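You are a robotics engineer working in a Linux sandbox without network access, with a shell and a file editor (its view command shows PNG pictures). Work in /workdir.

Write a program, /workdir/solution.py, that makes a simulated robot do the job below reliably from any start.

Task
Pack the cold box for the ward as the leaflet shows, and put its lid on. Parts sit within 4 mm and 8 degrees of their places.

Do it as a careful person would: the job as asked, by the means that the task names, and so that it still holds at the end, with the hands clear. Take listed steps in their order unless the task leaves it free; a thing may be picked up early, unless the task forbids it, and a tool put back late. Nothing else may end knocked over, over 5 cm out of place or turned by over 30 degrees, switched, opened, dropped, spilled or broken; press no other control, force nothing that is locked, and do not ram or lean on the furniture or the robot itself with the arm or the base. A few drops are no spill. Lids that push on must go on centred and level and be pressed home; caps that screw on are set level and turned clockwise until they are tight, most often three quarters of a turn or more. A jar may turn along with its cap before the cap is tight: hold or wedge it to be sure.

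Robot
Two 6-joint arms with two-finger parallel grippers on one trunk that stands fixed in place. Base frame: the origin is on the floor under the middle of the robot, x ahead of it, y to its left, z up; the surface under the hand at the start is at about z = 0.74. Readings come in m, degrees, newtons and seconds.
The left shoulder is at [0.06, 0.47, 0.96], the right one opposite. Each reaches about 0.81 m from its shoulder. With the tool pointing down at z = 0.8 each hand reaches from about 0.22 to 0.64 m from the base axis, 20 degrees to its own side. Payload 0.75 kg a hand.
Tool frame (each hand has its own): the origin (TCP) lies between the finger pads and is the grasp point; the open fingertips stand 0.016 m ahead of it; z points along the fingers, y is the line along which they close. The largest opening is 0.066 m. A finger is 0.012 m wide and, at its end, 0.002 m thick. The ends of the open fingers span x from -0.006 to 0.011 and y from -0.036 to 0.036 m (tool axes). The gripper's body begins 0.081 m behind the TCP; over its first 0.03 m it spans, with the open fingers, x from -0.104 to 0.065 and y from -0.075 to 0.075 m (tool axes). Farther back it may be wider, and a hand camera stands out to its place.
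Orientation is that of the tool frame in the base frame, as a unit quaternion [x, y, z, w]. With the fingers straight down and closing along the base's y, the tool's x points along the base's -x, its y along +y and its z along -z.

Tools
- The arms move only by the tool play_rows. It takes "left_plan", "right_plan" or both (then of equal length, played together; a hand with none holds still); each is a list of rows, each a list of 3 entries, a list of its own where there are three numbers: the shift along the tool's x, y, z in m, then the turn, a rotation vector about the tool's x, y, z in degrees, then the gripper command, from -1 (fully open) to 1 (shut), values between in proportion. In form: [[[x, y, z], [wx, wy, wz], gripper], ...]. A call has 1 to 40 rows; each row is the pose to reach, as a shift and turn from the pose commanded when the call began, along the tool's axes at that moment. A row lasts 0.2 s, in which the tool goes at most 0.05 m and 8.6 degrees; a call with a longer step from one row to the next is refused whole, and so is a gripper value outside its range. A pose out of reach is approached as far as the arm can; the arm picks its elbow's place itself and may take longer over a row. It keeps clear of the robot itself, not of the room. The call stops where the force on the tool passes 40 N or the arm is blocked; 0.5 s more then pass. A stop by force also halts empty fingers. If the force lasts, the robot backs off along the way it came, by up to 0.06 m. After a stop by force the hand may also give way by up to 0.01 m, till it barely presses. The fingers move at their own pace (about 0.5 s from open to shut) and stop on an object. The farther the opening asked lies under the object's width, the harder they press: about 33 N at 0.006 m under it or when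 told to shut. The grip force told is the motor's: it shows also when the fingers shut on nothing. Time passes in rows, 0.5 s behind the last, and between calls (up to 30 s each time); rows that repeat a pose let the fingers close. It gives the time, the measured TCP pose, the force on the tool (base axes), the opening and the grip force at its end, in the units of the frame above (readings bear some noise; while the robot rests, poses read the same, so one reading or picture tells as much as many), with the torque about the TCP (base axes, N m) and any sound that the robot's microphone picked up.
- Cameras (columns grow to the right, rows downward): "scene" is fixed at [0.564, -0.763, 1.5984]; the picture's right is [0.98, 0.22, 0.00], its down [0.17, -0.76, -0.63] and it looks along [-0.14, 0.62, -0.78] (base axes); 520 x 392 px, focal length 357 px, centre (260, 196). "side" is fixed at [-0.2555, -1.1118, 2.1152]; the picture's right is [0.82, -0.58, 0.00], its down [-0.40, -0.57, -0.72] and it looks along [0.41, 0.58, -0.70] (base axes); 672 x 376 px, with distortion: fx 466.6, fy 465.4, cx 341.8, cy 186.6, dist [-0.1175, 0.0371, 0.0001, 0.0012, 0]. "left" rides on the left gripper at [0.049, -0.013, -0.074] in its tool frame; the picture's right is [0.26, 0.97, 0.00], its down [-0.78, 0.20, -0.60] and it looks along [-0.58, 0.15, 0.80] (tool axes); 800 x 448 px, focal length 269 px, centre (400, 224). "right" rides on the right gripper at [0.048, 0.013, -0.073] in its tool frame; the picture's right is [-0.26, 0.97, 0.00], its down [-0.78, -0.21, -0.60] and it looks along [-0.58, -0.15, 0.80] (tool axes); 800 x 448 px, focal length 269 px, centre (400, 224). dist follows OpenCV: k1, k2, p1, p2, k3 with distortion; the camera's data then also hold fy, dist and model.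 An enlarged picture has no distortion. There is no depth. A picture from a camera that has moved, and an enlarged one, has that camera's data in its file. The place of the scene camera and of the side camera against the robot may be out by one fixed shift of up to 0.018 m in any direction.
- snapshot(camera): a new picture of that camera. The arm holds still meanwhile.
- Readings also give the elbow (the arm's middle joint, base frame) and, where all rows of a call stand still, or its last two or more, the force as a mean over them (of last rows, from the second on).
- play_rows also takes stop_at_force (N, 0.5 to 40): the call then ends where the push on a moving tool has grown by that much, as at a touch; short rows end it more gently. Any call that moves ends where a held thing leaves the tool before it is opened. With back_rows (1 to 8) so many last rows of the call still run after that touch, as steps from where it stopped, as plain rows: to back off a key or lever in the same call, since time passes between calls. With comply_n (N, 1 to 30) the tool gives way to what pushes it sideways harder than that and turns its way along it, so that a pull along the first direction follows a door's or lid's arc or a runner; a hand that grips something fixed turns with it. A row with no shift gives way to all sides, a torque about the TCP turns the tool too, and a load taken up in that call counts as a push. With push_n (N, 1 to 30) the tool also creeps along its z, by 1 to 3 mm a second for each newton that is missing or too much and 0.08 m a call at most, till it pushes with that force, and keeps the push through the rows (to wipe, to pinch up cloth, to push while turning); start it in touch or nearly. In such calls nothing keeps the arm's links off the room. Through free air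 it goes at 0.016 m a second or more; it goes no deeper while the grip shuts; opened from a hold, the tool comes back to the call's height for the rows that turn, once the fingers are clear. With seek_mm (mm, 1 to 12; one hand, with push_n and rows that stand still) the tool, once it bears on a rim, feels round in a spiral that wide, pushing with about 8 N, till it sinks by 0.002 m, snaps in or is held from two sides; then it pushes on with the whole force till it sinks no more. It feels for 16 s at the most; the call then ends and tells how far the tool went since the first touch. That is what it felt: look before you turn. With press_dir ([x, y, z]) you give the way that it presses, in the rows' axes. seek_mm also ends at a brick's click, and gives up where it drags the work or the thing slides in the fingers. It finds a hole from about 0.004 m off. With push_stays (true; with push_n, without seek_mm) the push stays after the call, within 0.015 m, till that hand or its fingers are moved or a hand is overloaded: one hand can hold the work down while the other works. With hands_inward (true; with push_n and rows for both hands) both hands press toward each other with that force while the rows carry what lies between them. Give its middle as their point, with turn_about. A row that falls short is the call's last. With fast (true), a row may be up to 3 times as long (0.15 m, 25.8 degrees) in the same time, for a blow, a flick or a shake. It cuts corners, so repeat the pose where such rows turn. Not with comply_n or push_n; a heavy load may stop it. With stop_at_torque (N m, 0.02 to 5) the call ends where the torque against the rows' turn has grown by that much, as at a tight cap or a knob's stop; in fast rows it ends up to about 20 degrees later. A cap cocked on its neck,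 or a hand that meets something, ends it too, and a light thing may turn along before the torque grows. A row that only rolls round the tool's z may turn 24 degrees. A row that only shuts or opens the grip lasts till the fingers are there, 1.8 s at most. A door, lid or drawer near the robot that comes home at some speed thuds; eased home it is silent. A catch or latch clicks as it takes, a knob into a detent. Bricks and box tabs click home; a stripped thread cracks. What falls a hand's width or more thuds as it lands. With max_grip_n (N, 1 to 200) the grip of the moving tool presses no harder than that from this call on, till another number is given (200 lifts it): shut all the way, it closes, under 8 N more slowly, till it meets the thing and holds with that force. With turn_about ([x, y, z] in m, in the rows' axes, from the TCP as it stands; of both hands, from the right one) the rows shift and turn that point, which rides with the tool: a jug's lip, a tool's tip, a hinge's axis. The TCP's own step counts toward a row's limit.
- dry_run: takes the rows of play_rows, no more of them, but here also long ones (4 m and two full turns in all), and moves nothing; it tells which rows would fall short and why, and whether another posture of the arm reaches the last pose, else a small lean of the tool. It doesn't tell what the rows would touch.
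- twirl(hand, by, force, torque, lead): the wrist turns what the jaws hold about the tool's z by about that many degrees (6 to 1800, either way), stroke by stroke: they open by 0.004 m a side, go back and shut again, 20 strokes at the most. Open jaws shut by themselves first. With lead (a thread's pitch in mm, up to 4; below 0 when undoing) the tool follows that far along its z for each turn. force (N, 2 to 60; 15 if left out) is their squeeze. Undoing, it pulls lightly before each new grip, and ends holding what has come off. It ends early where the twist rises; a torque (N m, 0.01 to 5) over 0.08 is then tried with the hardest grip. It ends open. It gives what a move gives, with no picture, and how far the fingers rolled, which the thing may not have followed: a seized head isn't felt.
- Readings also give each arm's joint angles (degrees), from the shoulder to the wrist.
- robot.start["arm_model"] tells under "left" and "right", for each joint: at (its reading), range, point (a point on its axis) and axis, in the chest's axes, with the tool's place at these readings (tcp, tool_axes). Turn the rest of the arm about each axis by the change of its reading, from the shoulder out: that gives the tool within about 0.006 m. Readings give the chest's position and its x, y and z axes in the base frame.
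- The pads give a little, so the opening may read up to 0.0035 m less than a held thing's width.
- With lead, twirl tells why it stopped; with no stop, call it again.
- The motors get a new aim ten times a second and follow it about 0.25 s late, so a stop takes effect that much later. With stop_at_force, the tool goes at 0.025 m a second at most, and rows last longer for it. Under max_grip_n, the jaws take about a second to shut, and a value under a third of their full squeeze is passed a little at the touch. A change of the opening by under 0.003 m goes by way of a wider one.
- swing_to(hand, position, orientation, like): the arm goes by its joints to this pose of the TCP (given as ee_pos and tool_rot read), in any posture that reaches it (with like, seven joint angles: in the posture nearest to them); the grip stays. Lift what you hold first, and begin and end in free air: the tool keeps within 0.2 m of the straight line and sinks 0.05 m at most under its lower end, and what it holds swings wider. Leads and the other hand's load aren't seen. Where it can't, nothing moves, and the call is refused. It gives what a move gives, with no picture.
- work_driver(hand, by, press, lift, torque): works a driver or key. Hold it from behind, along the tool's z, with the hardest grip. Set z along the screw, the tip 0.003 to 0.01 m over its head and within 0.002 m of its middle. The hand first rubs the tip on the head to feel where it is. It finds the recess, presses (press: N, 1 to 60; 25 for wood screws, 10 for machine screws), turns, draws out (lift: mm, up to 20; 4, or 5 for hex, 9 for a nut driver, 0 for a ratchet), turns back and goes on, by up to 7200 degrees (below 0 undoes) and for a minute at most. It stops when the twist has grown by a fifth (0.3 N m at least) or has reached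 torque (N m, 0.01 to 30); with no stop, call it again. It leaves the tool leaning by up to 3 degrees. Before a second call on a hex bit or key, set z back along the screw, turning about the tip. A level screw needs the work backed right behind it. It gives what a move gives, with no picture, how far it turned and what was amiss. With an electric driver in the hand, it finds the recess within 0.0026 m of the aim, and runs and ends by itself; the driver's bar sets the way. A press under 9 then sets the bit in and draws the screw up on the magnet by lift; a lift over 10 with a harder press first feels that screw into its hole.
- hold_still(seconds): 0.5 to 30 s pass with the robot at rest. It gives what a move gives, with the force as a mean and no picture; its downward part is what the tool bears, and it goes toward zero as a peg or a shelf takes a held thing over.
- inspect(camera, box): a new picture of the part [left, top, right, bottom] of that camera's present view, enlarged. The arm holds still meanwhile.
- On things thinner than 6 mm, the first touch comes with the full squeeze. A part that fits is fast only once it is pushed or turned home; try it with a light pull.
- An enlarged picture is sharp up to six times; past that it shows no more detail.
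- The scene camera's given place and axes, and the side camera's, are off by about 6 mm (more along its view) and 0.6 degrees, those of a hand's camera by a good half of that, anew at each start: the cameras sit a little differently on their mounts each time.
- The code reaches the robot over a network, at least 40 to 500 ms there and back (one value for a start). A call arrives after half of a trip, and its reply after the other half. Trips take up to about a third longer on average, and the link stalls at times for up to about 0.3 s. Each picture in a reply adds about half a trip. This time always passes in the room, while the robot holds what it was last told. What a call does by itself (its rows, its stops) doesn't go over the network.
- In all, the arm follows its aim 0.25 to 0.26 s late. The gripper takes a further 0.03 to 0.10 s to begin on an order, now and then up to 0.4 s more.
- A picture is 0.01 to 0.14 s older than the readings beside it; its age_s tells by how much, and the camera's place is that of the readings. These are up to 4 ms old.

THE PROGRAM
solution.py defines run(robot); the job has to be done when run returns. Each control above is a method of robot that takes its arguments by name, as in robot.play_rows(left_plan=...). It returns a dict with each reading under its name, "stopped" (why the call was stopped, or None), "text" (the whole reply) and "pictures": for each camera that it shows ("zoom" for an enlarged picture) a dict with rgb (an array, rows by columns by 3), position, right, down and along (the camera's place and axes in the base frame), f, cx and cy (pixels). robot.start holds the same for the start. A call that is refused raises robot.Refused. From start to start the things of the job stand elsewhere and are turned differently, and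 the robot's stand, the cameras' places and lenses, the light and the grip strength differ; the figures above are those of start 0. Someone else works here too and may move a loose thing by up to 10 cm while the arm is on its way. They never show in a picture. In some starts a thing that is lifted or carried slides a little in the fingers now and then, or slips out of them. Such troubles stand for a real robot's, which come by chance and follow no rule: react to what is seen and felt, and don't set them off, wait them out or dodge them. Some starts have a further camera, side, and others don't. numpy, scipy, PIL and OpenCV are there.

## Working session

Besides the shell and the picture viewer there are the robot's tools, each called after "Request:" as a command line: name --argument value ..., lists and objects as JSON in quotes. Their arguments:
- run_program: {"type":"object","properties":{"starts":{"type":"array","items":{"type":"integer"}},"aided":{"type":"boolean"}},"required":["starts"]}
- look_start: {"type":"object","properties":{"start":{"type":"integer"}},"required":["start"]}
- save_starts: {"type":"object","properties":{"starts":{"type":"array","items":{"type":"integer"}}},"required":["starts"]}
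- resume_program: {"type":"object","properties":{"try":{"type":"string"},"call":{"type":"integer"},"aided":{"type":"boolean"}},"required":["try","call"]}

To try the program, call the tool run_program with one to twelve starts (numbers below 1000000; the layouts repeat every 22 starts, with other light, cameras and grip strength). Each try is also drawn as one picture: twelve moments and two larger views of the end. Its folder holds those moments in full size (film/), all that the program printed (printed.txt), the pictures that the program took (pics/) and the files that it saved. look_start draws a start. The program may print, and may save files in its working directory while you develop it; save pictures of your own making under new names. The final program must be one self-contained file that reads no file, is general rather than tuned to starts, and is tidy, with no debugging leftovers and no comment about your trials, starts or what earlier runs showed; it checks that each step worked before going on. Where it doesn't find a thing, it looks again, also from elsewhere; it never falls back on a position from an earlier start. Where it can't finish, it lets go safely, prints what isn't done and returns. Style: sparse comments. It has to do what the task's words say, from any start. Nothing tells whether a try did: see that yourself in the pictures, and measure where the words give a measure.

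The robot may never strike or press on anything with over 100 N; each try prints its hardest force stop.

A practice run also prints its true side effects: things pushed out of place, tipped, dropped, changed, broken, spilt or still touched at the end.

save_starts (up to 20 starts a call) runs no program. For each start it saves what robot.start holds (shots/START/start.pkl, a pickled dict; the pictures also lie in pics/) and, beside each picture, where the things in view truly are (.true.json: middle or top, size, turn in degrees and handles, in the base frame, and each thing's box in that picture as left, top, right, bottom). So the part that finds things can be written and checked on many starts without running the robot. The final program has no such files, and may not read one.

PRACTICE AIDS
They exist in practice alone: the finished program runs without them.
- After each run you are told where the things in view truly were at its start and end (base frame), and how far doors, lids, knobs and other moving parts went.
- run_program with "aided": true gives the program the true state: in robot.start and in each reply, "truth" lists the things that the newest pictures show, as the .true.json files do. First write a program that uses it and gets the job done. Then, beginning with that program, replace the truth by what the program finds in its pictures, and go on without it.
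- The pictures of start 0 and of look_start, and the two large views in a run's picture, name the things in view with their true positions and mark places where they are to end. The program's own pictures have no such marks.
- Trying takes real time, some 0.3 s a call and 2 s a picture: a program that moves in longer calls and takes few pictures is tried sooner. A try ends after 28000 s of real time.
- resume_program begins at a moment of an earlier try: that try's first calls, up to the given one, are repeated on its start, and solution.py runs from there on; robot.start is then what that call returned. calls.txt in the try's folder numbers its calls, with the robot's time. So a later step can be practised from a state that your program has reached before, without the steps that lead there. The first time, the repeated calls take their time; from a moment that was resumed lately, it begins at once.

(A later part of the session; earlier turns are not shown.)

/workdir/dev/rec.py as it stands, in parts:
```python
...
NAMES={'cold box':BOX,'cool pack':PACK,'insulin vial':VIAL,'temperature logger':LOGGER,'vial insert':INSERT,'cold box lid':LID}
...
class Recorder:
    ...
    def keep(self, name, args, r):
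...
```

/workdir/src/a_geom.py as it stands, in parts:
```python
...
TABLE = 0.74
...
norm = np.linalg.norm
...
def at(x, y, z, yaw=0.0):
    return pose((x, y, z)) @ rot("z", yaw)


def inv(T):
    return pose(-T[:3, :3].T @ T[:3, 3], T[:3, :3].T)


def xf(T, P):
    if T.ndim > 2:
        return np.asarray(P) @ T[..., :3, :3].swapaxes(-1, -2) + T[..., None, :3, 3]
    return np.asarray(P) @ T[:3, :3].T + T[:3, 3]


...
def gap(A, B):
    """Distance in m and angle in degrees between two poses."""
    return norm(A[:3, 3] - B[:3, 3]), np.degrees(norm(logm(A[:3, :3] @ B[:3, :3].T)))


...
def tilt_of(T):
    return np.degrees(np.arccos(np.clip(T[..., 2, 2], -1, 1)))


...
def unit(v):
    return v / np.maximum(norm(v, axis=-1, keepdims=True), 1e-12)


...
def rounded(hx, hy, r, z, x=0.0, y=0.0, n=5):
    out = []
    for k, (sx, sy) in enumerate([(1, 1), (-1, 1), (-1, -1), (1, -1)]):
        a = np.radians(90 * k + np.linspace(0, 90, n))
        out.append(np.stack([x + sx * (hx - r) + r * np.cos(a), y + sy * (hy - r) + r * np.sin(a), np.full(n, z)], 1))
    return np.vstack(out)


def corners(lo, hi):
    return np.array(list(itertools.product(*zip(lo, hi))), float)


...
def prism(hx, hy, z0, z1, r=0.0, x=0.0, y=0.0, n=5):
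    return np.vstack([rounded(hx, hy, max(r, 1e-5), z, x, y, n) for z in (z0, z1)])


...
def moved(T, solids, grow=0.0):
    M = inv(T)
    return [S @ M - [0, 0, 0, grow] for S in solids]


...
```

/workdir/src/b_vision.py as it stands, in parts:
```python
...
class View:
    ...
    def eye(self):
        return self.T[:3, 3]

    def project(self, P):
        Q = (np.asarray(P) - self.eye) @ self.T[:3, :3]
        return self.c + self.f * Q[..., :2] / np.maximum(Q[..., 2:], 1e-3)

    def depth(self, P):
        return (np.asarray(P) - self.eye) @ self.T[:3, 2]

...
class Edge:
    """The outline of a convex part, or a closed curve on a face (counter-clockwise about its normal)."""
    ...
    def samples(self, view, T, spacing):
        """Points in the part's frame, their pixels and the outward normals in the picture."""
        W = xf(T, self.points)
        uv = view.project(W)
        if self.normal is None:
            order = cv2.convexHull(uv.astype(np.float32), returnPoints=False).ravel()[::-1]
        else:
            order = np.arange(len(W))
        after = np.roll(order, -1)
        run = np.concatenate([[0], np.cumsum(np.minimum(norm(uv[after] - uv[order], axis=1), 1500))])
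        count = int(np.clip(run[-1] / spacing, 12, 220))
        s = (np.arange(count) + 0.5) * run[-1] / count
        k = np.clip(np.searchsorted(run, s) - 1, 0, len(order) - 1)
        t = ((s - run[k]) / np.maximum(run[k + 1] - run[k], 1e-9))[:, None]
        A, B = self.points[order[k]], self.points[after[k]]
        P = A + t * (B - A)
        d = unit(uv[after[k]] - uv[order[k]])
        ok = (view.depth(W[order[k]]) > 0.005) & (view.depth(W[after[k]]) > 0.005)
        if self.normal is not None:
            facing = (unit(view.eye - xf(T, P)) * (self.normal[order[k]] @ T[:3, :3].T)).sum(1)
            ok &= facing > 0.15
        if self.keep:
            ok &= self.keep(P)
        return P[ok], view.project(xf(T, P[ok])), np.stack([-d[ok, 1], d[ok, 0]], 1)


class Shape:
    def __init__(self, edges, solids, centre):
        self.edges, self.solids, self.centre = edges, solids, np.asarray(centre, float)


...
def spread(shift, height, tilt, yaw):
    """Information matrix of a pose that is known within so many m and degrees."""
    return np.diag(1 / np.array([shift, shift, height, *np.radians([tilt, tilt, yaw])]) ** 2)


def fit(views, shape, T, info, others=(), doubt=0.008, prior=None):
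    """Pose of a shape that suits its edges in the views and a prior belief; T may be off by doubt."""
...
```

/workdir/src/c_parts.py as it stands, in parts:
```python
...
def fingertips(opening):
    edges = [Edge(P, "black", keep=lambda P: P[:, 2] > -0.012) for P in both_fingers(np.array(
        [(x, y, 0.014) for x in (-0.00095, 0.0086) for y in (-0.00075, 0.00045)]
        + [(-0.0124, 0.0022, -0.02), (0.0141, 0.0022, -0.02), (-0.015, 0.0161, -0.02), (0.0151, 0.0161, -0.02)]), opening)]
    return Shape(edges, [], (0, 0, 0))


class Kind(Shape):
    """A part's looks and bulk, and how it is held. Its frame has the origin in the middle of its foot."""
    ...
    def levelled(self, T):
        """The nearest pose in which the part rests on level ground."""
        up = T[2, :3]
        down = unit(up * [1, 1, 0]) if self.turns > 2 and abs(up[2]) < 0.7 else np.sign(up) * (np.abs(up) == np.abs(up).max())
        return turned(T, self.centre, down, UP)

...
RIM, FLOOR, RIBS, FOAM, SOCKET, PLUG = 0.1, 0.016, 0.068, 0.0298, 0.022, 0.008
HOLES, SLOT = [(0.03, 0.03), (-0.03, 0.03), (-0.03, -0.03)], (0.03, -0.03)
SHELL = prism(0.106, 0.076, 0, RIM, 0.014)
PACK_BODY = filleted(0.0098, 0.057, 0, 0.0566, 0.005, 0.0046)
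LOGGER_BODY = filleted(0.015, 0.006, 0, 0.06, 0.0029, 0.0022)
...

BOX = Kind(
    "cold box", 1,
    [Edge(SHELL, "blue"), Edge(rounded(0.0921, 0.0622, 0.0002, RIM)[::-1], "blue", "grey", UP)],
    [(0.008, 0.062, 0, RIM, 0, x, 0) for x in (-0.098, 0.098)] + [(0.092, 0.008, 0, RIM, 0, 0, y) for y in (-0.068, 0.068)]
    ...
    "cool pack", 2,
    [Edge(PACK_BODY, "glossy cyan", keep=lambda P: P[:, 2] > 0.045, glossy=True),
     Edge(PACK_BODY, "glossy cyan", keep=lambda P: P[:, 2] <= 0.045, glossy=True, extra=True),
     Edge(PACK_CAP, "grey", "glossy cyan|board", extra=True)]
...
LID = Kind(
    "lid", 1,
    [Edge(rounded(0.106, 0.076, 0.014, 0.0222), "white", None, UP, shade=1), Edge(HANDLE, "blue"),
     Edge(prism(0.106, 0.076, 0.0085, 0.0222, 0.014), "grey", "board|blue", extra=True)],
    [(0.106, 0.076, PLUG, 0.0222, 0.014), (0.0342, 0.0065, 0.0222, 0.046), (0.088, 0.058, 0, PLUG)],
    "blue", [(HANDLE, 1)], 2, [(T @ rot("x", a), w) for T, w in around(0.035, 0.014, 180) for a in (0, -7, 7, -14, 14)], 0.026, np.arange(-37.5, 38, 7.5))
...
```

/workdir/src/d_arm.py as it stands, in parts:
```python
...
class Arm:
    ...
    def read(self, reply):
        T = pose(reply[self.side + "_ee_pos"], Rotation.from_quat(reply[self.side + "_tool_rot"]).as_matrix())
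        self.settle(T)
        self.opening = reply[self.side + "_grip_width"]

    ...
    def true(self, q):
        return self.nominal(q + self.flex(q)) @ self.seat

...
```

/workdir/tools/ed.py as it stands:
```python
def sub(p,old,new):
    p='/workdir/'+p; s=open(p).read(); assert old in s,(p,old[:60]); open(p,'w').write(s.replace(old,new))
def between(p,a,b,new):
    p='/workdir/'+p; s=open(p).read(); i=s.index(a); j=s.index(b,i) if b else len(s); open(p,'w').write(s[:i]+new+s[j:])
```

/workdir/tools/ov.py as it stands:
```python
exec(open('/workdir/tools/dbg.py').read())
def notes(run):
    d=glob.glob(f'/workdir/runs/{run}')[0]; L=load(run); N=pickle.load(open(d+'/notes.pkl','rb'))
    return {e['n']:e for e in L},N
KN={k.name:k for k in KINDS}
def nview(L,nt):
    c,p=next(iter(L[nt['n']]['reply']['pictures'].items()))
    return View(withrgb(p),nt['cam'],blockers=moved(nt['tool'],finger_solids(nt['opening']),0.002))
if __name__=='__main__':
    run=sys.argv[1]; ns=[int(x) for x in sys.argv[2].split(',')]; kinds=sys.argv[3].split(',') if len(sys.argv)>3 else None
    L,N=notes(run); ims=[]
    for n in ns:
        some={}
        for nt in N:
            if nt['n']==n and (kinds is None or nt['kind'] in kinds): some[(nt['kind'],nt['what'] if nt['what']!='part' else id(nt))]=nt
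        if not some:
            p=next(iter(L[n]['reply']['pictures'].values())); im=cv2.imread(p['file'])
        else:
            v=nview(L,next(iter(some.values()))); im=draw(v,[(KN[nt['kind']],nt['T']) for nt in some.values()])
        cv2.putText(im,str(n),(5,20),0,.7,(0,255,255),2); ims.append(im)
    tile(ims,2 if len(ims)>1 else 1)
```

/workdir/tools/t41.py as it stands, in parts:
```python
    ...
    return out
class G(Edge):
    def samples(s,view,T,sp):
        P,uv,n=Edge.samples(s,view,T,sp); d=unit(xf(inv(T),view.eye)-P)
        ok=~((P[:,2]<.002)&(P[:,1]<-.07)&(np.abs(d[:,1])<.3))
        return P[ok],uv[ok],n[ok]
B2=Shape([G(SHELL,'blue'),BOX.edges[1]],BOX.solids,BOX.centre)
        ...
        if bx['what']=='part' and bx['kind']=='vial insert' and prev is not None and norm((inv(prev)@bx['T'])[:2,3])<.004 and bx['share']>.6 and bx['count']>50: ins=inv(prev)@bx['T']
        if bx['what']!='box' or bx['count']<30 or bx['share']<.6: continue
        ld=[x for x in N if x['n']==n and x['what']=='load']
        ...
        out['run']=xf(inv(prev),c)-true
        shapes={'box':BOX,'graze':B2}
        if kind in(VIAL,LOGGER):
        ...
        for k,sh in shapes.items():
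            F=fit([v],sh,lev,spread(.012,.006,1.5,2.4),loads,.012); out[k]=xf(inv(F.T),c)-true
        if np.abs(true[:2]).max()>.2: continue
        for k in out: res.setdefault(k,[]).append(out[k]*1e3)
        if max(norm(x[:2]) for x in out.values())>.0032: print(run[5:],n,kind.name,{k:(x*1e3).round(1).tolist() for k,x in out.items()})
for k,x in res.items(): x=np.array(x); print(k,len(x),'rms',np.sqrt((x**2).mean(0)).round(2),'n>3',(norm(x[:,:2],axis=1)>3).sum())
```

```bash
cd /workdir && awk '$1>=28 && $1<=100' runs/016_start6/debug.txt | grep -v " part " | cut -c1-170 | head -90; python3 tools/ov.py 016_start6 41,43,45,47
```

```text
 33    box 260 0.90 [1.3 0.1 -1.4 mm 1.0 -0.6 0.1 deg]
 33 MOVE cool pack left at [ 0.408 -0.049  0.779] a12 p22 c2.0  t=79
 35    box 46 0.98 [2.5 -0.2 -0.9 mm 0.2 -0.2 -0.4 deg]
 38   grasp err [-2.3 0.8 -0.9 mm 0.1 -0.1 -0.1 deg]
 41    load 191 0.96 [0.8 -0.6 -0.7 mm -0.0 -0.4 0.0 deg] open 15.9
 41    box 5 1.00 [-0.5 -0.0 0.3 mm -0.1 0.1 -0.1 deg]
 43    load 199 0.98 [0.1 0.1 0.0 mm 0.2 0.3 -0.1 deg] open 15.9
 43    box 115 1.00 [-5.6 6.0 1.3 mm 0.3 0.7 -0.9 deg]
 46    load 194 0.95 [0.1 -0.0 -0.0 mm 0.1 -0.1 -0.0 deg] open 15.9
 46    align [-0.4 1.6 93.4 mm 0.3 -0.2 -0.5 deg] 1.9 TRUE centre in box [-80.   5. 146.] yaw -1 tilt 0
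 48    load 195 0.95 [0.4 -0.9 0.2 mm -0.7 -0.3 0.4 deg] open 15.9
 48    enter [-2.8 1.5 83.9 mm 0.1 0.7 0.2 deg] 3.4 TRUE centre in box [-82.   5. 137.] yaw 0 tilt 1
 52    load 193 0.95 [0.3 0.2 0.1 mm 0.1 -0.2 0.1 deg] open 15.9
 52    align [-1.4 -0.7 93.8 mm 0.1 -0.0 -0.0 deg] 1.6 TRUE centre in box [-82.   3. 146.] yaw 0 tilt 0
 54    load 198 0.97 [0.5 0.1 -0.0 mm 0.0 -0.5 0.2 deg] open 15.9
 54    enter [-0.4 -0.6 76.0 mm -0.2 -0.5 0.4 deg] 1.1 TRUE centre in box [-81.   3. 129.] yaw 0 tilt 0
 56    load 200 0.95 [1.6 0.0 0.0 mm -0.0 -1.2 0.4 deg] open 15.9
 56    align [4.2 -0.3 63.3 mm -0.1 -1.6 0.3 deg] 4.6 TRUE centre in box [-80.   3. 116.] yaw 0 tilt 1
 58    load 201 0.95 [4.8 -0.0 0.1 mm 0.0 -4.3 0.3 deg] open 15.9
 58    align [5.7 -0.3 60.1 mm -0.0 -4.6 0.2 deg] 5.9 TRUE centre in box [-81.   3. 113.] yaw 0 tilt 4
 60    load 195 0.92 [5.3 -0.0 0.1 mm -0.0 -4.5 -0.0 deg] open 15.9
 60    align [5.9 0.0 59.7 mm 0.0 -4.6 0.0 deg] 5.9 TRUE centre in box [-81.   3. 112.] yaw 0 tilt 4
 62    load 181 0.89 [5.8 -0.3 0.1 mm -0.3 -4.9 0.2 deg] open 15.9
 62    align [5.9 0.2 60.0 mm -0.2 -5.0 -0.1 deg] 6.1 TRUE centre in box [-81.   3. 113.] yaw 0 tilt 4
 66    load 178 0.89 [0.3 -0.0 0.4 mm -0.0 0.2 -0.2 deg] open 15.9
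 66    box 4 0.80 [-0.4 -7.3 -2.4 mm -0.5 -0.5 0.5 deg]
 69    box 303 0.95 [2.3 -8.7 -1.6 mm 0.1 -0.6 1.1 deg]
 72    load 183 0.92 [-0.3 0.0 0.1 mm 0.0 0.3 0.0 deg] open 15.9
 72    box 6 1.00 [-2.1 -1.6 -1.3 mm -0.2 0.3 0.1 deg]
 75    box 261 0.97 [-0.0 -0.1 0.2 mm 0.0 0.2 -0.0 deg]
 78    load 188 0.94 [-0.3 0.1 0.0 mm 0.0 0.2 0.0 deg] open 15.9
 78    box 9 1.00 [-1.8 -2.8 -1.3 mm -0.2 0.1 0.1 deg]
 81    box 276 1.00 [0.2 -0.9 0.8 mm -0.0 0.1 -0.0 deg]
 84    load 188 0.94 [-0.0 0.0 -0.1 mm 0.1 0.1 0.1 deg] open 15.9
 86   down [-1.7 -1.6 -4.6 mm 0.1 0.1 0.1 deg]
 89 MOVE cool pack right at [ 0.281 -0.161  0.772] a0 p0 c2.5  t=184
 92    box 144 0.96 [-1.1 -0.6 0.4 mm -0.2 0.1 -0.1 deg]
 94   grasp err [0.1 0.0 0.4 mm 0.2 -0.2 -0.2 deg]
 97    load 118 0.97 [-1.5 -0.3 0.5 mm -0.1 0.5 0.1 deg] open 16.1
 97    box 10 1.00 [-0.0 0.1 0.0 mm 0.0 0.0 0.0 deg]
 99    load 117 0.96 [-0.1 -0.0 0.0 mm 0.1 0.0 0.1 deg] open 16.1
 99    box 156 1.00 [1.9 0.4 -0.0 mm 0.3 -0.4 0.1 deg]Traceback (most recent call last):
  File "/workdir/tools/ov.py", line 17, in <module>
    p=next(iter(L[n]['reply']['pictures'].values())); im=cv2.imread(p['file'])
StopIteration
```

View /workdir/view/a.png

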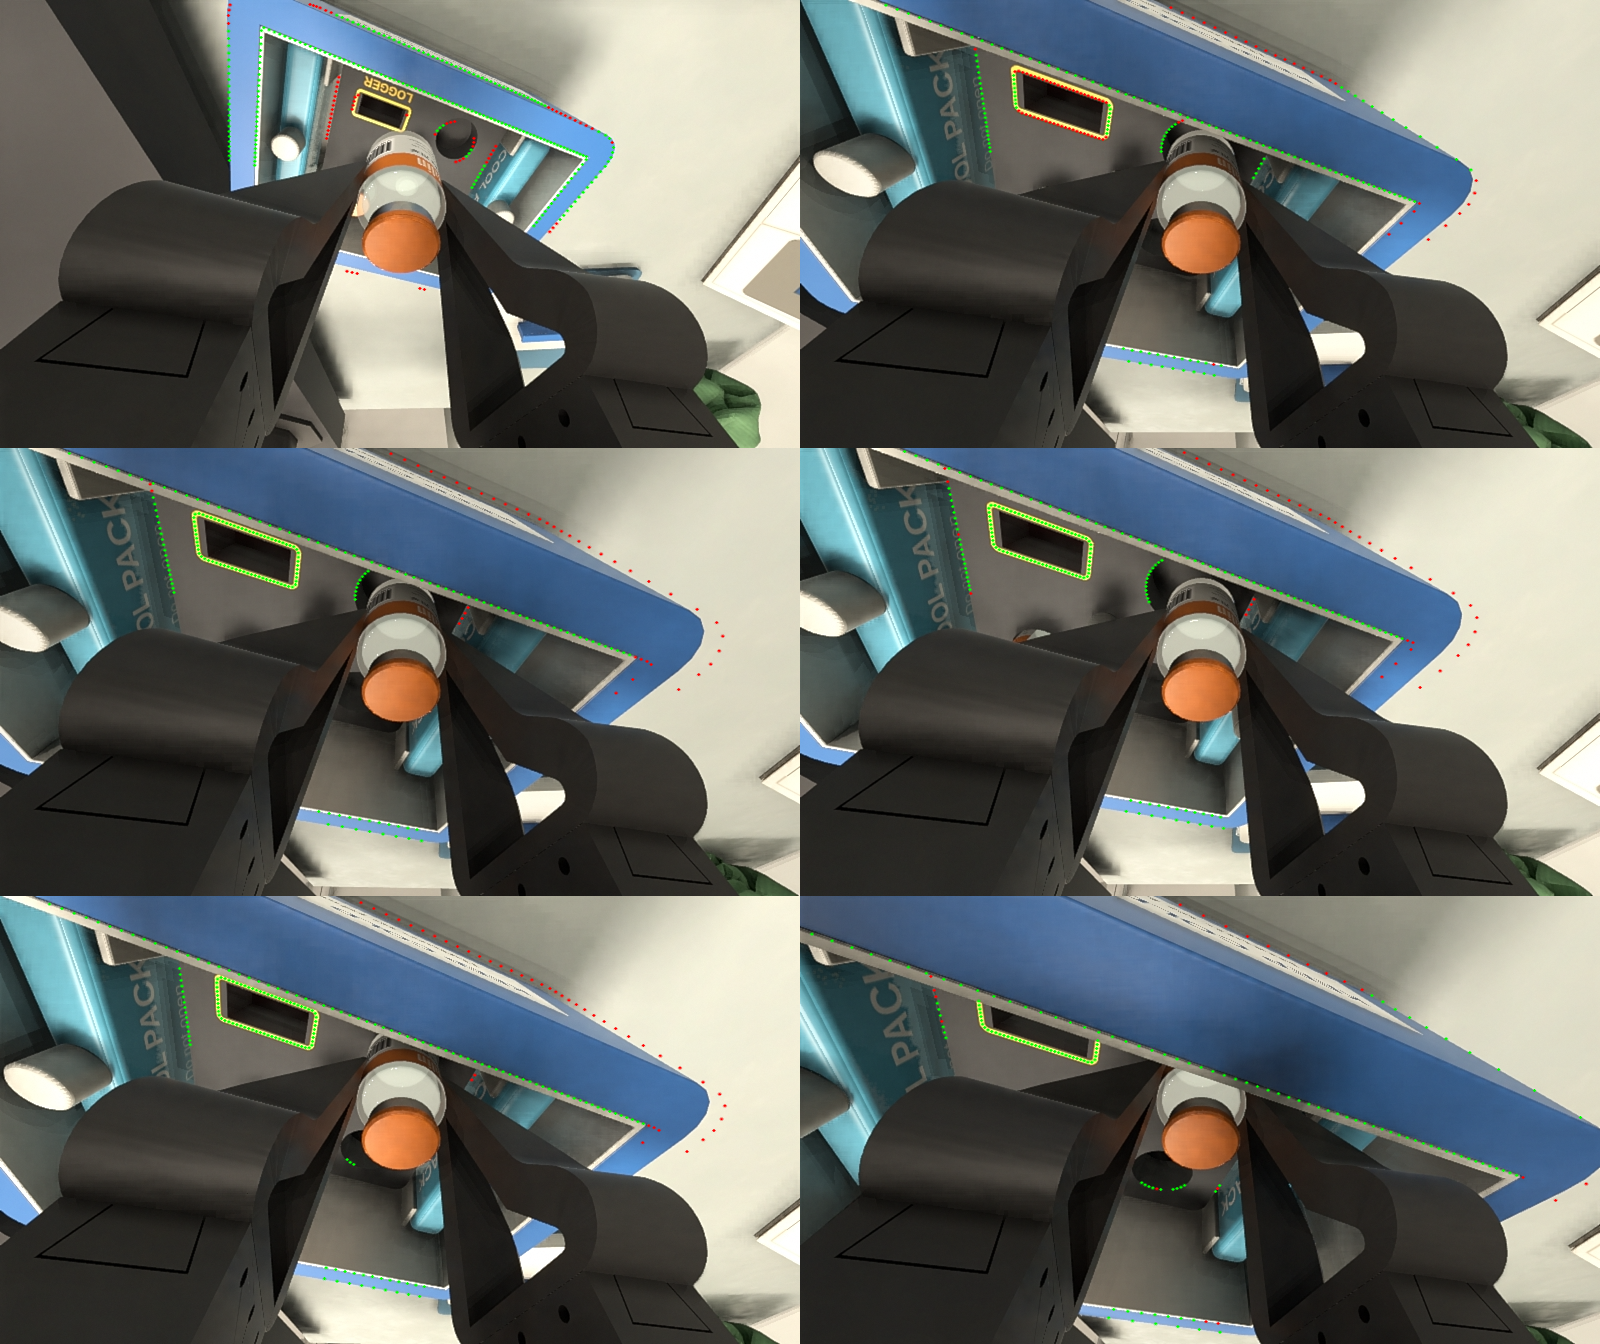

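```bash
cd /workdir && python3 tools/ov.py 016_start6 43,46,54,66
```

```text
(no output)
```

View /workdir/view/a.png

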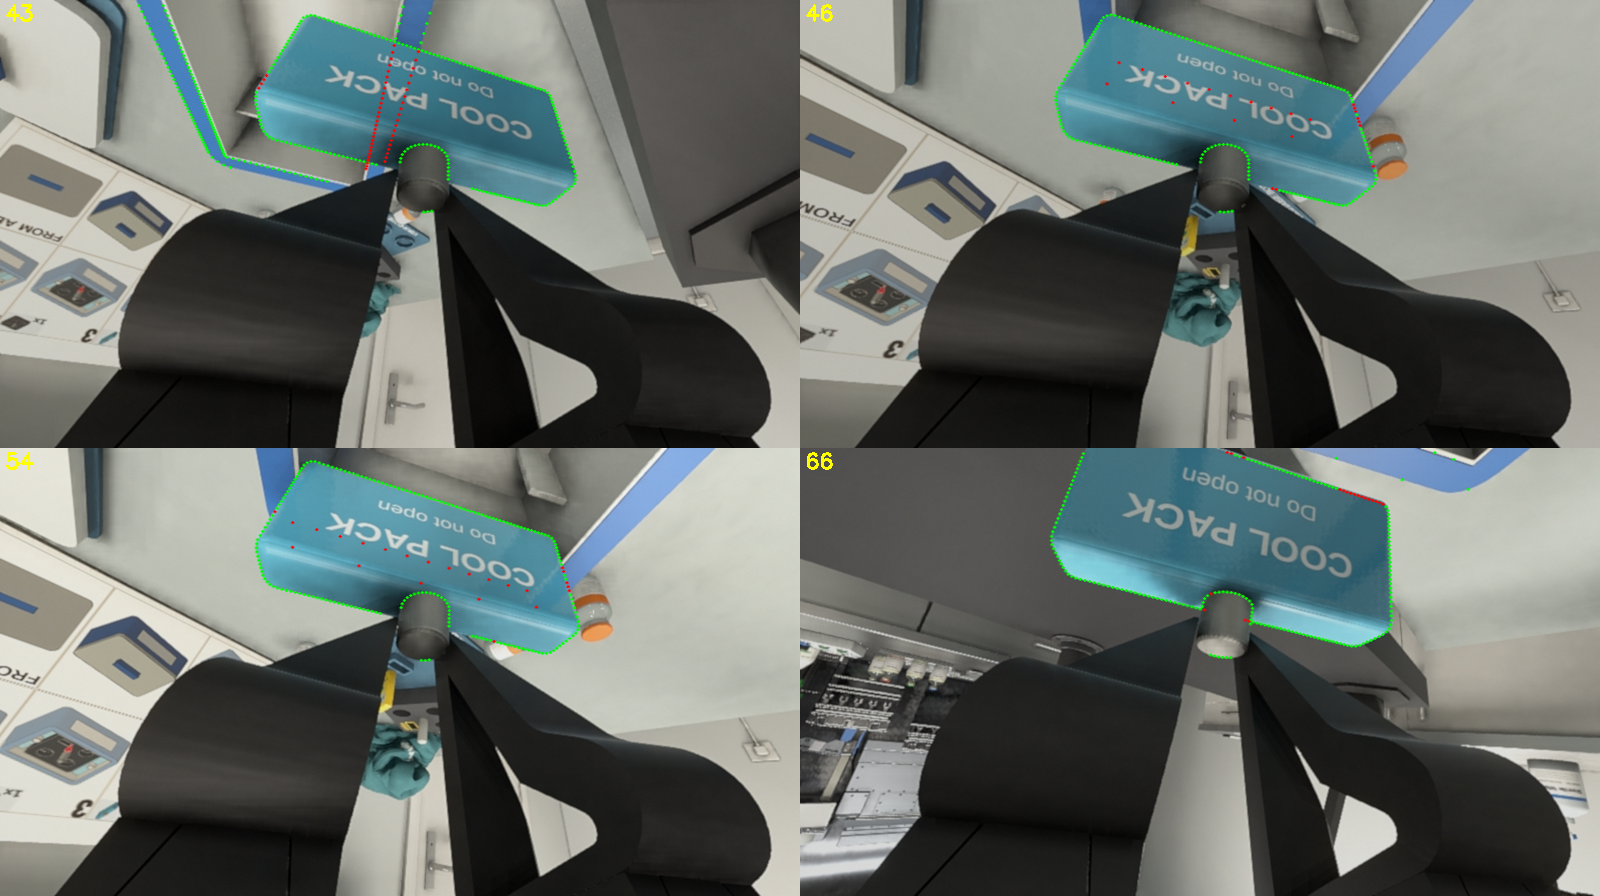

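```bash
cd /workdir && cp -r src /tmp/src_016 && python3 - <<'EOF'
exec(open('tools/ed.py').read())
between('src/b_vision.py','''        W = xf(T, self.points)
        uv = view.project(W)
        if self.normal is None:''','''

class Shape:''','''        order = np.arange(len(self.points))
        if self.normal is None:
            order = order[view.depth(xf(T, self.points)) > 0.005]
            if len(order) < 3:
                return np.zeros((0, 3)), np.zeros((0, 2)), np.zeros((0, 2))
            order = order[cv2.convexHull(view.project(xf(T, self.points[order])).astype(np.float32), returnPoints=False).ravel()[::-1]]
        A, source = subdivided(self.points[order])
        W, after = xf(T, A), np.roll(np.arange(len(A)), -1)
        uv, front = view.project(W), view.depth(W) > 0.005
        shown = np.clip(uv, 0, view.size)
        run = np.concatenate([[0], np.cumsum(norm(shown[after] - shown, axis=1) * (front & front[after]))])
        count = int(np.clip(run[-1] / spacing, 12, 220))
        s = (np.arange(count) + 0.5) * run[-1] / count
        k = np.clip(np.searchsorted(run, s) - 1, 0, len(A) - 1)
        P = A[k] + ((s - run[k]) / np.maximum(run[k + 1] - run[k], 1e-9))[:, None] * (A[after[k]] - A[k])
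        d, sight = unit(uv[after[k]] - uv[k]), unit(xf(inv(T), view.eye) - P)
        ok = front[k] & front[after[k]] & (self.keep is None or self.keep(P, sight))
        if self.normal is not None:
            ok &= (sight * self.normal[source[k]]).sum(1) > 0.15
        return P[ok], view.project(xf(T, P[ok])), np.stack([-d[ok, 1], d[ok, 0]], 1)
''')
sub('src/a_geom.py','''def corners(lo, hi):''','''def subdivided(P, step=0.02):
    """A closed curve with further points on its long sides, and the side that each point lies on."""
    sides = np.roll(P, -1, 0) - P
    pieces = 1 + (norm(sides, axis=1) / step).astype(int)
    k = np.repeat(np.arange(len(P)), pieces)
    return P[k] + ((np.arange(len(k)) - (np.cumsum(pieces) - pieces)[k]) / pieces[k])[:, None] * sides[k], k


def corners(lo, hi):''')
sub('src/c_parts.py','keep=lambda P: P[:, 2] > -0.012','keep=lambda P, _: P[:, 2] > -0.012')
sub('src/c_parts.py','keep=lambda P: P[:, 2] > 0.045','keep=lambda P, _: P[:, 2] > 0.045')
sub('src/c_parts.py','keep=lambda P: P[:, 2] <= 0.045','keep=lambda P, _: P[:, 2] <= 0.045')
sub('src/c_parts.py','''SHELL = prism(0.106, 0.076, 0, RIM, 0.014)
''','''SHELL = np.vstack([subdivided(rounded(0.106, 0.076, 0.014, z))[0] for z in (0, RIM)])
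''')
sub('src/c_parts.py','''BOX = Kind(
    "cold box", 1,
    [Edge(SHELL, "blue"), ''','''
def clear_of_label(P, sight):
    """Seen along a side wall, the edge of the label would pass for the wall's foot."""
    return (P[:, 2] > 0.002) | (np.abs(P[:, 1]) < 0.07) | (np.abs(sight[:, 1]) > 0.3)


BOX = Kind(
    "cold box", 1,
    [Edge(SHELL, "blue", keep=clear_of_label), ''')
EOF
python3 - <<'EOF'
s=open('/workdir/tools/t41.py').read()
a=s.index("class G(Edge)"); b=s.index("res={}")
s=s[:a]+"B2=BOX\n"+s[b:]
s=s.replace("shapes={'box':BOX,'graze':B2}","shapes={'box':BOX}")
s=s.replace("if bx['what']!='box' or bx['count']<30 or bx['share']<.6: continue","if bx['what']!='box': continue\n        if bx['count']<30 or bx['share']<.6:\n            if prev is None: continue\n            bx=dict(bx,T=prev)")
s=s.replace("F=fit([v],sh,lev,spread(.012,.006,1.5,2.4),loads,.012); out[k]=xf(inv(F.T),c)-true","F=fit([v],sh,lev,spread(.012,.006,1.5,2.4),loads,.012); out[k]=xf(inv(F.T),c)-true; info=(F.count,round(F.share,2))\n        F=fit([v],BOX,old,spread(.002,.002,.7,.7),loads,.007); out['tight']=xf(inv(F.T),c)-true")
s=s.replace("for k,x in out.items()})","for k,x in out.items()},info)")
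open('/workdir/tools/t41.py','w').write(s)
EOF
python3 tools/t41.py
```

```text
016_start1 208 logger {'run': [-4.2, -2.5, 2.9], 'box': [-0.7, -0.6, 0.4], 'both': [0.6, 0.4, -0.7], 'tight': [0.8, 0.5, -0.9]} (161, 0.79)
016_start11 109 vial insert {'run': [-3.2, 1.0, 0.7], 'box': [-3.8, 1.3, 0.5], 'both': [-3.8, 1.3, 0.5], 'tight': [-0.6, 0.9, 1.3]} (132, 1.0)
016_start11 112 vial insert {'run': [-3.9, -0.6, -0.2], 'box': [-3.5, -0.9, 1.1], 'both': [-3.5, -0.9, 1.1], 'tight': [-3.9, -0.6, -0.2]} (0, 0.0)
016_start11 114 vial insert {'run': [-3.7, -0.7, 0.4], 'box': [-3.0, -0.2, 2.1], 'both': [-3.0, -0.2, 2.1], 'tight': [-3.8, 0.6, 1.1]} (28, 1.0)
016_start11 116 vial insert {'run': [-3.7, -0.7, 0.2], 'box': [-3.6, 0.5, 0.9], 'both': [-3.6, 0.5, 0.9], 'tight': [-3.7, 0.7, 0.8]} (53, 1.0)
016_start12 148 vial insert {'run': [-3.9, -3.5, 2.6], 'box': [-3.4, -2.4, 0.3], 'both': [-3.4, -2.4, 0.3], 'tight': [-3.9, -3.5, 2.6]} (0, 0.0)
016_start12 150 vial insert {'run': [-3.8, -3.9, 2.2], 'box': [-3.3, -2.9, -0.0], 'both': [-3.3, -2.9, -0.0], 'tight': [-3.8, -3.9, 2.2]} (0, 0.0)
016_start12 152 vial insert {'run': [-3.8, -2.0, 2.9], 'box': [-1.0, -1.1, 1.3], 'both': [-1.0, -1.1, 1.3], 'tight': [-3.8, -2.0, 2.9]} (4, 1.0)
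016_start12 156 vial insert {'run': [-4.0, -4.0, 2.8], 'box': [-3.5, -2.8, 0.5], 'both': [-3.5, -2.8, 0.5], 'tight': [-4.0, -4.0, 2.8]} (0, 0.0)
016_start12 158 vial insert {'run': [-4.0, -3.3, 2.5], 'box': [-3.6, -2.3, 0.1], 'both': [-3.6, -2.3, 0.1], 'tight': [-4.0, -3.3, 2.5]} (0, 0.0)
016_start12 162 vial insert {'run': [-3.7, -3.9, 2.8], 'box': [-3.2, -2.8, 0.5], 'both': [-3.2, -2.8, 0.5], 'tight': [-3.7, -3.9, 2.8]} (0, 0.0)
016_start12 164 vial insert {'run': [-4.3, -3.6, 2.6], 'box': [-3.8, -2.5, 0.3], 'both': [-3.8, -2.5, 0.3], 'tight': [-4.3, -3.6, 2.6]} (0, 0.0)
016_start12 166 vial insert {'run': [0.8, 0.9, 0.8], 'box': [1.0, 0.9, 0.8], 'both': [1.0, 0.9, 0.8], 'tight': [-3.8, -1.8, 3.6]} (56, 0.98)
016_start2 138 vial insert {'run': [-0.6, 1.9, 0.7], 'box': [-0.7, 2.0, 0.7], 'both': [-0.7, 2.0, 0.7], 'tight': [-3.5, 2.1, -0.5]} (68, 1.0)
016_start4 88 cool pack {'run': [3.4, 2.1, 2.5], 'box': [3.3, 1.1, 2.2], 'both': [3.3, 1.1, 2.2], 'tight': [3.4, 0.6, 2.1]} (40, 1.0)
016_start4 90 cool pack {'run': [3.1, 1.5, 2.1], 'box': [3.1, 0.4, 2.2], 'both': [3.1, 0.4, 2.2], 'tight': [3.2, 0.2, 2.1]} (58, 1.0)
016_start4 92 cool pack {'run': [2.6, 2.3, 1.9], 'box': [2.5, 1.1, 1.8], 'both': [2.5, 1.1, 1.8], 'tight': [2.5, 0.9, 1.8]} (73, 1.0)
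016_start4 96 cool pack {'run': [2.4, 2.3, 2.1], 'box': [2.2, 0.8, 1.8], 'both': [2.2, 0.8, 1.8], 'tight': [2.4, 0.7, 1.8]} (82, 1.0)
016_start6 43 cool pack {'run': [5.7, -1.0, 2.1], 'box': [4.9, -0.9, 2.1], 'both': [4.9, -0.9, 2.1], 'tight': [1.3, -1.3, 0.7]} (102, 1.0)
016_start6 46 cool pack {'run': [5.8, -4.0, 0.4], 'box': [6.2, -1.3, 2.1], 'both': [6.2, -1.3, 2.1], 'tight': [5.3, -2.2, -0.9]} (47, 1.0)
016_start6 48 cool pack {'run': [5.4, -3.7, -0.1], 'box': [5.7, -1.2, 1.5], 'both': [5.7, -1.2, 1.5], 'tight': [4.9, -2.1, -1.3]} (57, 1.0)
016_start6 52 cool pack {'run': [6.5, -3.6, 0.8], 'box': [6.9, -1.3, 2.2], 'both': [6.9, -1.3, 2.2], 'tight': [6.1, -2.0, -0.5]} (46, 1.0)
016_start6 54 cool pack {'run': [5.8, -3.7, -0.0], 'box': [5.9, -0.9, 1.3], 'both': [5.9, -0.9, 1.3], 'tight': [5.3, -1.9, -1.3]} (60, 0.98)
016_start6 56 cool pack {'run': [4.9, -2.9, 0.3], 'box': [4.9, -0.3, 1.6], 'both': [4.9, -0.3, 1.6], 'tight': [4.8, -0.1, 1.6]} (72, 0.99)
016_start6 58 cool pack {'run': [5.3, -3.5, -0.1], 'box': [5.2, -0.8, 1.3], 'both': [5.2, -0.8, 1.3], 'tight': [5.1, -0.6, 1.2]} (75, 0.96)
016_start6 60 cool pack {'run': [5.5, -3.2, 0.6], 'box': [5.4, -0.8, 1.9], 'both': [5.4, -0.8, 1.9], 'tight': [5.4, -0.7, 1.9]} (74, 0.99)
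016_start6 62 cool pack {'run': [5.3, -2.8, -0.1], 'box': [5.2, -0.7, 1.3], 'both': [5.2, -0.7, 1.3], 'tight': [5.2, -0.6, 1.3]} (72, 1.0)
016_start7 180 vial {'run': [8.0, -2.0, 5.2], 'box': [-1.2, 0.8, -0.7], 'both': [-0.6, 0.6, -0.1], 'tight': [1.6, -0.3, 1.3]} (171, 0.75)
016_start7 182 vial {'run': [6.6, -2.2, 3.8], 'box': [-1.1, 0.3, -0.3], 'both': [-0.3, -0.9, -0.3], 'tight': [8.9, -3.0, 5.5]} (205, 0.79)
016_start7 184 vial {'run': [5.3, -1.0, 2.5], 'box': [-0.7, 0.7, -1.1], 'both': [-0.0, -0.2, -1.1], 'tight': [5.1, -1.1, 2.7]} (206, 0.8)
016_start7 186 vial {'run': [5.3, -2.1, 4.8], 'box': [-1.1, 1.2, -0.6], 'both': [-0.4, 1.0, -0.1], 'tight': [5.0, -0.8, 2.6]} (185, 0.77)
016_start7 188 vial {'run': [12.4, -3.1, 4.6], 'box': [-1.9, 1.8, -0.7], 'both': [-0.6, 1.6, -0.4], 'tight': [5.9, -2.6, 4.0]} (125, 0.63)
016_start9 76 cool pack {'run': [3.3, 0.1, 0.6], 'box': [3.2, 0.1, 2.4], 'both': [3.2, 0.1, 2.4], 'tight': [3.4, -0.3, 2.3]} (50, 1.0)
016_start9 78 cool pack {'run': [4.1, -0.1, 0.5], 'box': [3.9, -0.2, 2.0], 'both': [3.9, -0.2, 2.0], 'tight': [4.1, -0.5, 1.9]} (72, 1.0)
016_start9 80 cool pack {'run': [3.7, -0.1, 0.1], 'box': [3.6, -0.8, 1.5], 'both': [3.6, -0.8, 1.5], 'tight': [3.7, -0.9, 1.5]} (95, 1.0)
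016_start9 82 cool pack {'run': [3.4, -0.0, 0.6], 'box': [3.2, -0.5, 2.0], 'both': [3.2, -0.5, 2.0], 'tight': [3.4, -0.5, 2.0]} (92, 1.0)
016_start9 84 cool pack {'run': [3.8, 0.0, 0.4], 'box': [3.6, -0.2, 1.9], 'both': [3.6, -0.2, 1.9], 'tight': [3.8, -0.4, 1.9]} (81, 1.0)
016_start9 86 cool pack {'run': [3.2, 0.6, 0.5], 'box': [3.0, 0.2, 2.0], 'both': [3.0, 0.2, 2.0], 'tight': [3.2, 0.0, 1.9]} (80, 1.0)
016_start9 88 cool pack {'run': [4.0, -0.5, 0.3], 'box': [3.8, -0.7, 1.5], 'both': [3.8, -0.7, 1.5], 'tight': [3.9, -0.9, 1.5]} (117, 1.0)
run 575 rms [1.64 0.94 1.21] n>3 38
box 575 rms [1.41 0.79 1.15] n>3 28
both 575 rms [1.5  0.77 1.12] n>3 30
tight 575 rms [1.5  0.81 1.2 ] n>3 35
```

```bash
cd /workdir && cat > tools/t42.py <<'EOF'
exec(open('/workdir/tools/ov.py').read().split("if __name__")[0])
rows=[]
for run in sorted(glob.glob('runs/016*')):
    L,N=notes(run[5:]); prev=None
    for i,bx in enumerate(N):
        n=bx['n']
        if bx['what']!='box': continue
        if bx['count']<30 or bx['share']<.6:
            if prev is None: continue
            bx=dict(bx,T=prev)
        ld=[x for x in N if x['n']==n and x['what']=='load']
        tr=L[n]['reply'].get('truth',[]); b=[t for t in tr if t['name']=='cold box']
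        old,prev=prev,bx['T']
        if not ld or not b or old is None or gap(old,prev)[0]>.02 or ld[0]['share']<.6: continue
        kind=KN[ld[0]['kind']]; c=xf(ld[0]['T'],(0,0,kind.height/2))
        if norm(c-xf(prev,(0,0,.1)))>.2 or kind is LID: continue
        ts=[t for t in tr if NAMES.get(t['name']) is kind]
        if not ts: continue
        t=min(ts,key=lambda t:norm(t['centre']-c)); B=at(*b[0]['centre'][:2],TABLE,b[0]['yaw']); true=xf(inv(B),t['centre'])
        if np.abs(true[:2]).max()>.2: continue
        v=nview(L,bx); loads=moved(ld[0]['T'],kind.solids,0.004)
        lev=BOX.levelled(old); lev[2,3]=TABLE; out=[]
        for sp in (spread(.012,.006,1.5,2.4),spread(.012,.002,.6,2.4),spread(.005,.0015,.4,1.5)):
            F=fit([v],BOX,lev,sp,loads,.012); out.append((xf(inv(F.T),c)-true)[:2]*1e3)
        C=np.linalg.inv(F.info+spread(.004,.002,.7,.7)); J=np.hstack([np.eye(3),-np.cross(np.eye(3),c-xf(F.T,BOX.centre))*-1]); C=J@C@J.T
        sd=np.sqrt(np.linalg.eigvalsh(C[:2,:2]).max())*1e3
        rows.append((kind.name,sd,*[norm(o) for o in out],F.count,F.share,true[2]-kind.height/2))
for name in ('cool pack','vial insert','vial','logger'):
    R=np.array([r[1:] for r in rows if r[0]==name])
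    for lo,hi in((0,.3),(.3,.5),(.5,.8),(.8,1.2),(1.2,2),(2,9)):
      for far in (0,1):
        s=R[(R[:,0]>=lo)&(R[:,0]<hi)&((R[:,-1]>.115)==far)]
        if len(s): print(name,'far' if far else 'near',lo,hi,len(s),'rms',np.sqrt((s[:,1:4]**2).mean(0)).round(1),'max',s[:,1:4].max(0).round(1),'count',int(np.median(s[:,4])))
EOF
python3 tools/t42.py
```

```text
cool pack near 0 0.3 5 rms [0.7 0.7 0.7] max [0.9 0.9 0.9] count 182
cool pack near 0.3 0.5 21 rms [0.8 0.7 0.7] max [1.8 1.4 1.4] count 173
cool pack near 0.5 0.8 39 rms [0.9 0.7 0.7] max [1.8 1.3 1.2] count 162
cool pack far 0.5 0.8 2 rms [1.1 1.1 1.1] max [1.2 1.2 1.3] count 211
cool pack near 0.8 1.2 21 rms [1.1 0.8 0.7] max [2.2 1.8 1.8] count 160
cool pack far 0.8 1.2 14 rms [0.9 0.7 0.8] max [1.6 1.1 1.3] count 201
cool pack near 1.2 2 3 rms [1.3 1.  0.9] max [2.  1.3 1.1] count 110
cool pack far 1.2 2 12 rms [2.  3.4 3.5] max [4.9 7.9 7.5] count 119
cool pack near 2 9 60 rms [2.8 2.8 2.8] max [7.1 7.1 7.2] count 72
cool pack far 2 9 2 rms [2.  1.  0.9] max [2.7 1.4 1.2] count 77
vial insert near 0 0.3 11 rms [0.7 0.8 0.8] max [1.1 1.3 1.4] count 112
vial insert near 0.3 0.5 8 rms [0.8 0.8 0.8] max [1.4 1.2 1.2] count 110
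vial insert near 0.5 0.8 4 rms [0.7 0.7 0.8] max [1.1 1.  1. ] count 99
vial insert near 0.8 1.2 10 rms [1.  1.  0.9] max [1.6 1.7 1.6] count 66
vial insert far 0.8 1.2 1 rms [1.5 1.4 1.3] max [1.5 1.4 1.3] count 197
vial insert near 1.2 2 14 rms [1.5 1.2 1.2] max [2.6 1.8 1.7] count 67
vial insert far 1.2 2 8 rms [1.8 1.4 1.5] max [2.7 2.1 2. ] count 102
vial insert near 2 9 24 rms [2.8 2.8 2.7] max [4.5 4.5 4.5] count 3
vial insert far 2 9 3 rms [4.2 2.  1.5] max [5.2 2.8 2.2] count 133
vial near 0 0.3 23 rms [1.2 1.1 1.1] max [2. 2. 2.] count 185
vial near 0.3 0.5 123 rms [1.8 1.7 1.7] max [2.7 2.7 2.6] count 150
vial far 0.3 0.5 13 rms [0.9 0.8 0.7] max [1.7 1.5 1.3] count 185
vial near 0.5 0.8 27 rms [1.1 1.1 1. ] max [2.2 2.1 2. ] count 82
vial far 0.5 0.8 23 rms [1.4 1.1 0.9] max [2.3 1.8 1.6] count 211
vial near 0.8 1.2 15 rms [1.2 1.2 1.4] max [2.4 2.2 2.8] count 56
vial far 0.8 1.2 8 rms [1.2 0.9 0.8] max [2.  1.5 1.3] count 204
vial near 1.2 2 23 rms [1.6 1.3 1.4] max [3.5 2.4 4.4] count 82
vial far 1.2 2 1 rms [1.1 0.9 0.8] max [1.1 0.9 0.8] count 219
vial near 2 9 28 rms [1.8 1.6 1.6] max [5.7 4.8 5.1] count 49
logger near 0 0.3 23 rms [1.  0.9 0.9] max [1.8 1.7 1.6] count 198
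logger near 0.3 0.5 4 rms [0.6 0.6 0.6] max [0.8 0.8 0.8] count 116
logger far 0.3 0.5 4 rms [1.5 1.4 1.3] max [2.1 1.9 1.7] count 220
logger near 0.5 0.8 12 rms [0.9 0.8 0.9] max [1.4 1.5 1.6] count 130
logger far 0.5 0.8 5 rms [1.2 1.1 1. ] max [1.8 1.6 1.4] count 251
logger near 0.8 1.2 1 rms [1.4 1.4 1.4] max [1.4 1.4 1.4] count 119
logger near 1.2 2 8 rms [1.1 1.  1. ] max [1.6 1.4 1.2] count 82
logger far 1.2 2 2 rms [0.5 0.4 0.4] max [0.8 0.5 0.4] count 235
logger near 2 9 3 rms [1.8 1.8 1.9] max [2.6 2.5 2.7] count 60
```

```bash
cd /workdir && python3 - <<'EOF'
s=open('/workdir/tools/t42.py').read()
s=s.replace("for sp in (spread(.012,.006,1.5,2.4),spread(.012,.002,.6,2.4),spread(.005,.0015,.4,1.5)):","for sp in (spread(.012,.002,.6,2.4),):")
s=s.replace("rows.append((kind.name,sd,*[norm(o) for o in out],F.count,F.share,true[2]-kind.height/2))","e=(xf(inv(F.T),c)-true)*1e3; G=inv(F.T)@ld[0]['tool']; hx=unit(np.cross(G[:3,1],G[:3,2])*[1,1,0]); hy=unit(G[:3,1]*[1,1,0]); side=next(iter(L[n]['reply']['pictures']))\n        if sd<1.2: rows.append((kind.name,side,run[5:],e@hx,e@hy,*e,np.sign(true[0]),np.sign(true[1]),180-tilt_of(G)))")
s=s[:s.index("for name in (")]+'''
for name in ('cool pack','vial insert','vial','logger'):
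  for side in('left','right'):
    R=np.array([r[3:] for r in rows if r[0]==name and r[1]==side])
    if len(R): print(name,side,len(R),'mean toolx,tooly,bx,by,z',R[:,:5].mean(0).round(2),'sd',R[:,:5].std(0).round(2),'outward',(R[:,2]*R[:,5]).mean().round(2),(R[:,3]*R[:,6]).mean().round(2))
for run in sorted({r[2] for r in rows}):
  for side in('left','right'):
    R=np.array([r[3:] for r in rows if r[0]=='vial' and r[2]==run and r[1]==side])
    if len(R): print(run,side,len(R),R[:,:5].mean(0).round(1),R[:,:5].std(0).round(1),R[:,-1].mean().round())
'''
open('/workdir/tools/t43.py','w').write(s)
EOF
python3 tools/t43.py
```

```text
cool pack left 14 mean toolx,tooly,bx,by,z [ 0.28  0.17  0.6  -0.1   1.77] sd [0.64 0.41 0.37 0.42 0.51] outward 0.09 -0.11
cool pack right 88 mean toolx,tooly,bx,by,z [ 0.31  0.19  0.   -0.04  1.36] sd [0.42 0.44 0.52 0.47 0.37] outward 0.28 -0.12
vial insert left 34 mean toolx,tooly,bx,by,z [0.25 0.08 0.12 0.04 0.49] sd [0.58 0.59 0.66 0.55 0.43] outward 0.02 -0.15
vial left 114 mean toolx,tooly,bx,by,z [-0.23  0.07 -0.36  0.15 -0.52] sd [0.64 0.86 0.79 0.65 0.45] outward 0.63 0.18
vial right 119 mean toolx,tooly,bx,by,z [-0.21 -1.33 -1.35 -0.24 -1.  ] sd [0.48 0.99 0.95 0.48 0.39] outward 1.52 -0.21
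logger left 49 mean toolx,tooly,bx,by,z [-0.31 -0.56  0.3  -0.01 -0.72] sd [0.58 0.43 0.6  0.7  0.54] outward 0.33 0.06
016_start1 left 7 [-0.9  0.3 -0.3  0.8 -0.5] [0.4 1.2 1.3 0.4 0.3] 7.0
016_start10 left 10 [-0.3 -0.3 -0.5 -0.2 -0.4] [0.7 0.6 0.3 0.8 0.3] 6.0
016_start11 left 11 [-0.2 -1.3 -1.3 -0.4 -0.7] [0.8 0.4 0.4 0.8 0.5] 5.0
016_start11 right 1 [-0.2 -0.3  0.3  0.1 -0.2] [0. 0. 0. 0. 0.] 8.0
016_start12 left 11 [-0.4  0.3 -0.2  0.5 -0.4] [0.4 0.3 0.3 0.3 0.3] 5.0
016_start16 left 8 [ 0.1 -0.2 -0.2 -0.1 -0.8] [0.3 1.  1.  0.3 0.4] 1.0
016_start16 right 3 [ 0.4  0.5 -0.5 -0.4 -0.4] [0.2 0.2 0.3 0.2 0.5] 1.0
016_start2 left 4 [ 0.4  0.5 -0.7 -0.3 -0.8] [0.8 0.3 0.3 0.8 0.3] 9.0
016_start2 right 1 [ 0.5  0.3 -0.3 -0.5 -0.8] [0. 0. 0. 0. 0.] 1.0
016_start3 left 10 [-0.   0.1 -0.1  0.  -0.5] [0.3 0.6 0.6 0.2 0.3] 6.0
016_start4 left 8 [ 0.1  0.3 -0.3 -0.2 -0.8] [0.4 1.  1.  0.4 0.5] 3.0
016_start6 left 10 [-0.4  0.3 -0.4  0.3 -0.6] [0.4 0.8 0.8 0.5 0.5] 2.0
016_start7 left 6 [-0.8  0.6 -0.7  0.8 -0.5] [0.6 0.8 0.9 0.5 0.3] 2.0
016_start7 right 114 [-0.2 -1.4 -1.4 -0.2 -1. ] [0.5 0.9 0.9 0.5 0.4] 8.0
016_start8 left 12 [ 0.2  0.4  0.2  0.2 -0.4] [0.7 0.7 0.7 0.7 0.7] 9.0
016_start9 left 17 [-0.3  0.3 -0.2  0.3 -0.3] [0.5 0.4 0.5 0.5 0.3] 5.0
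```

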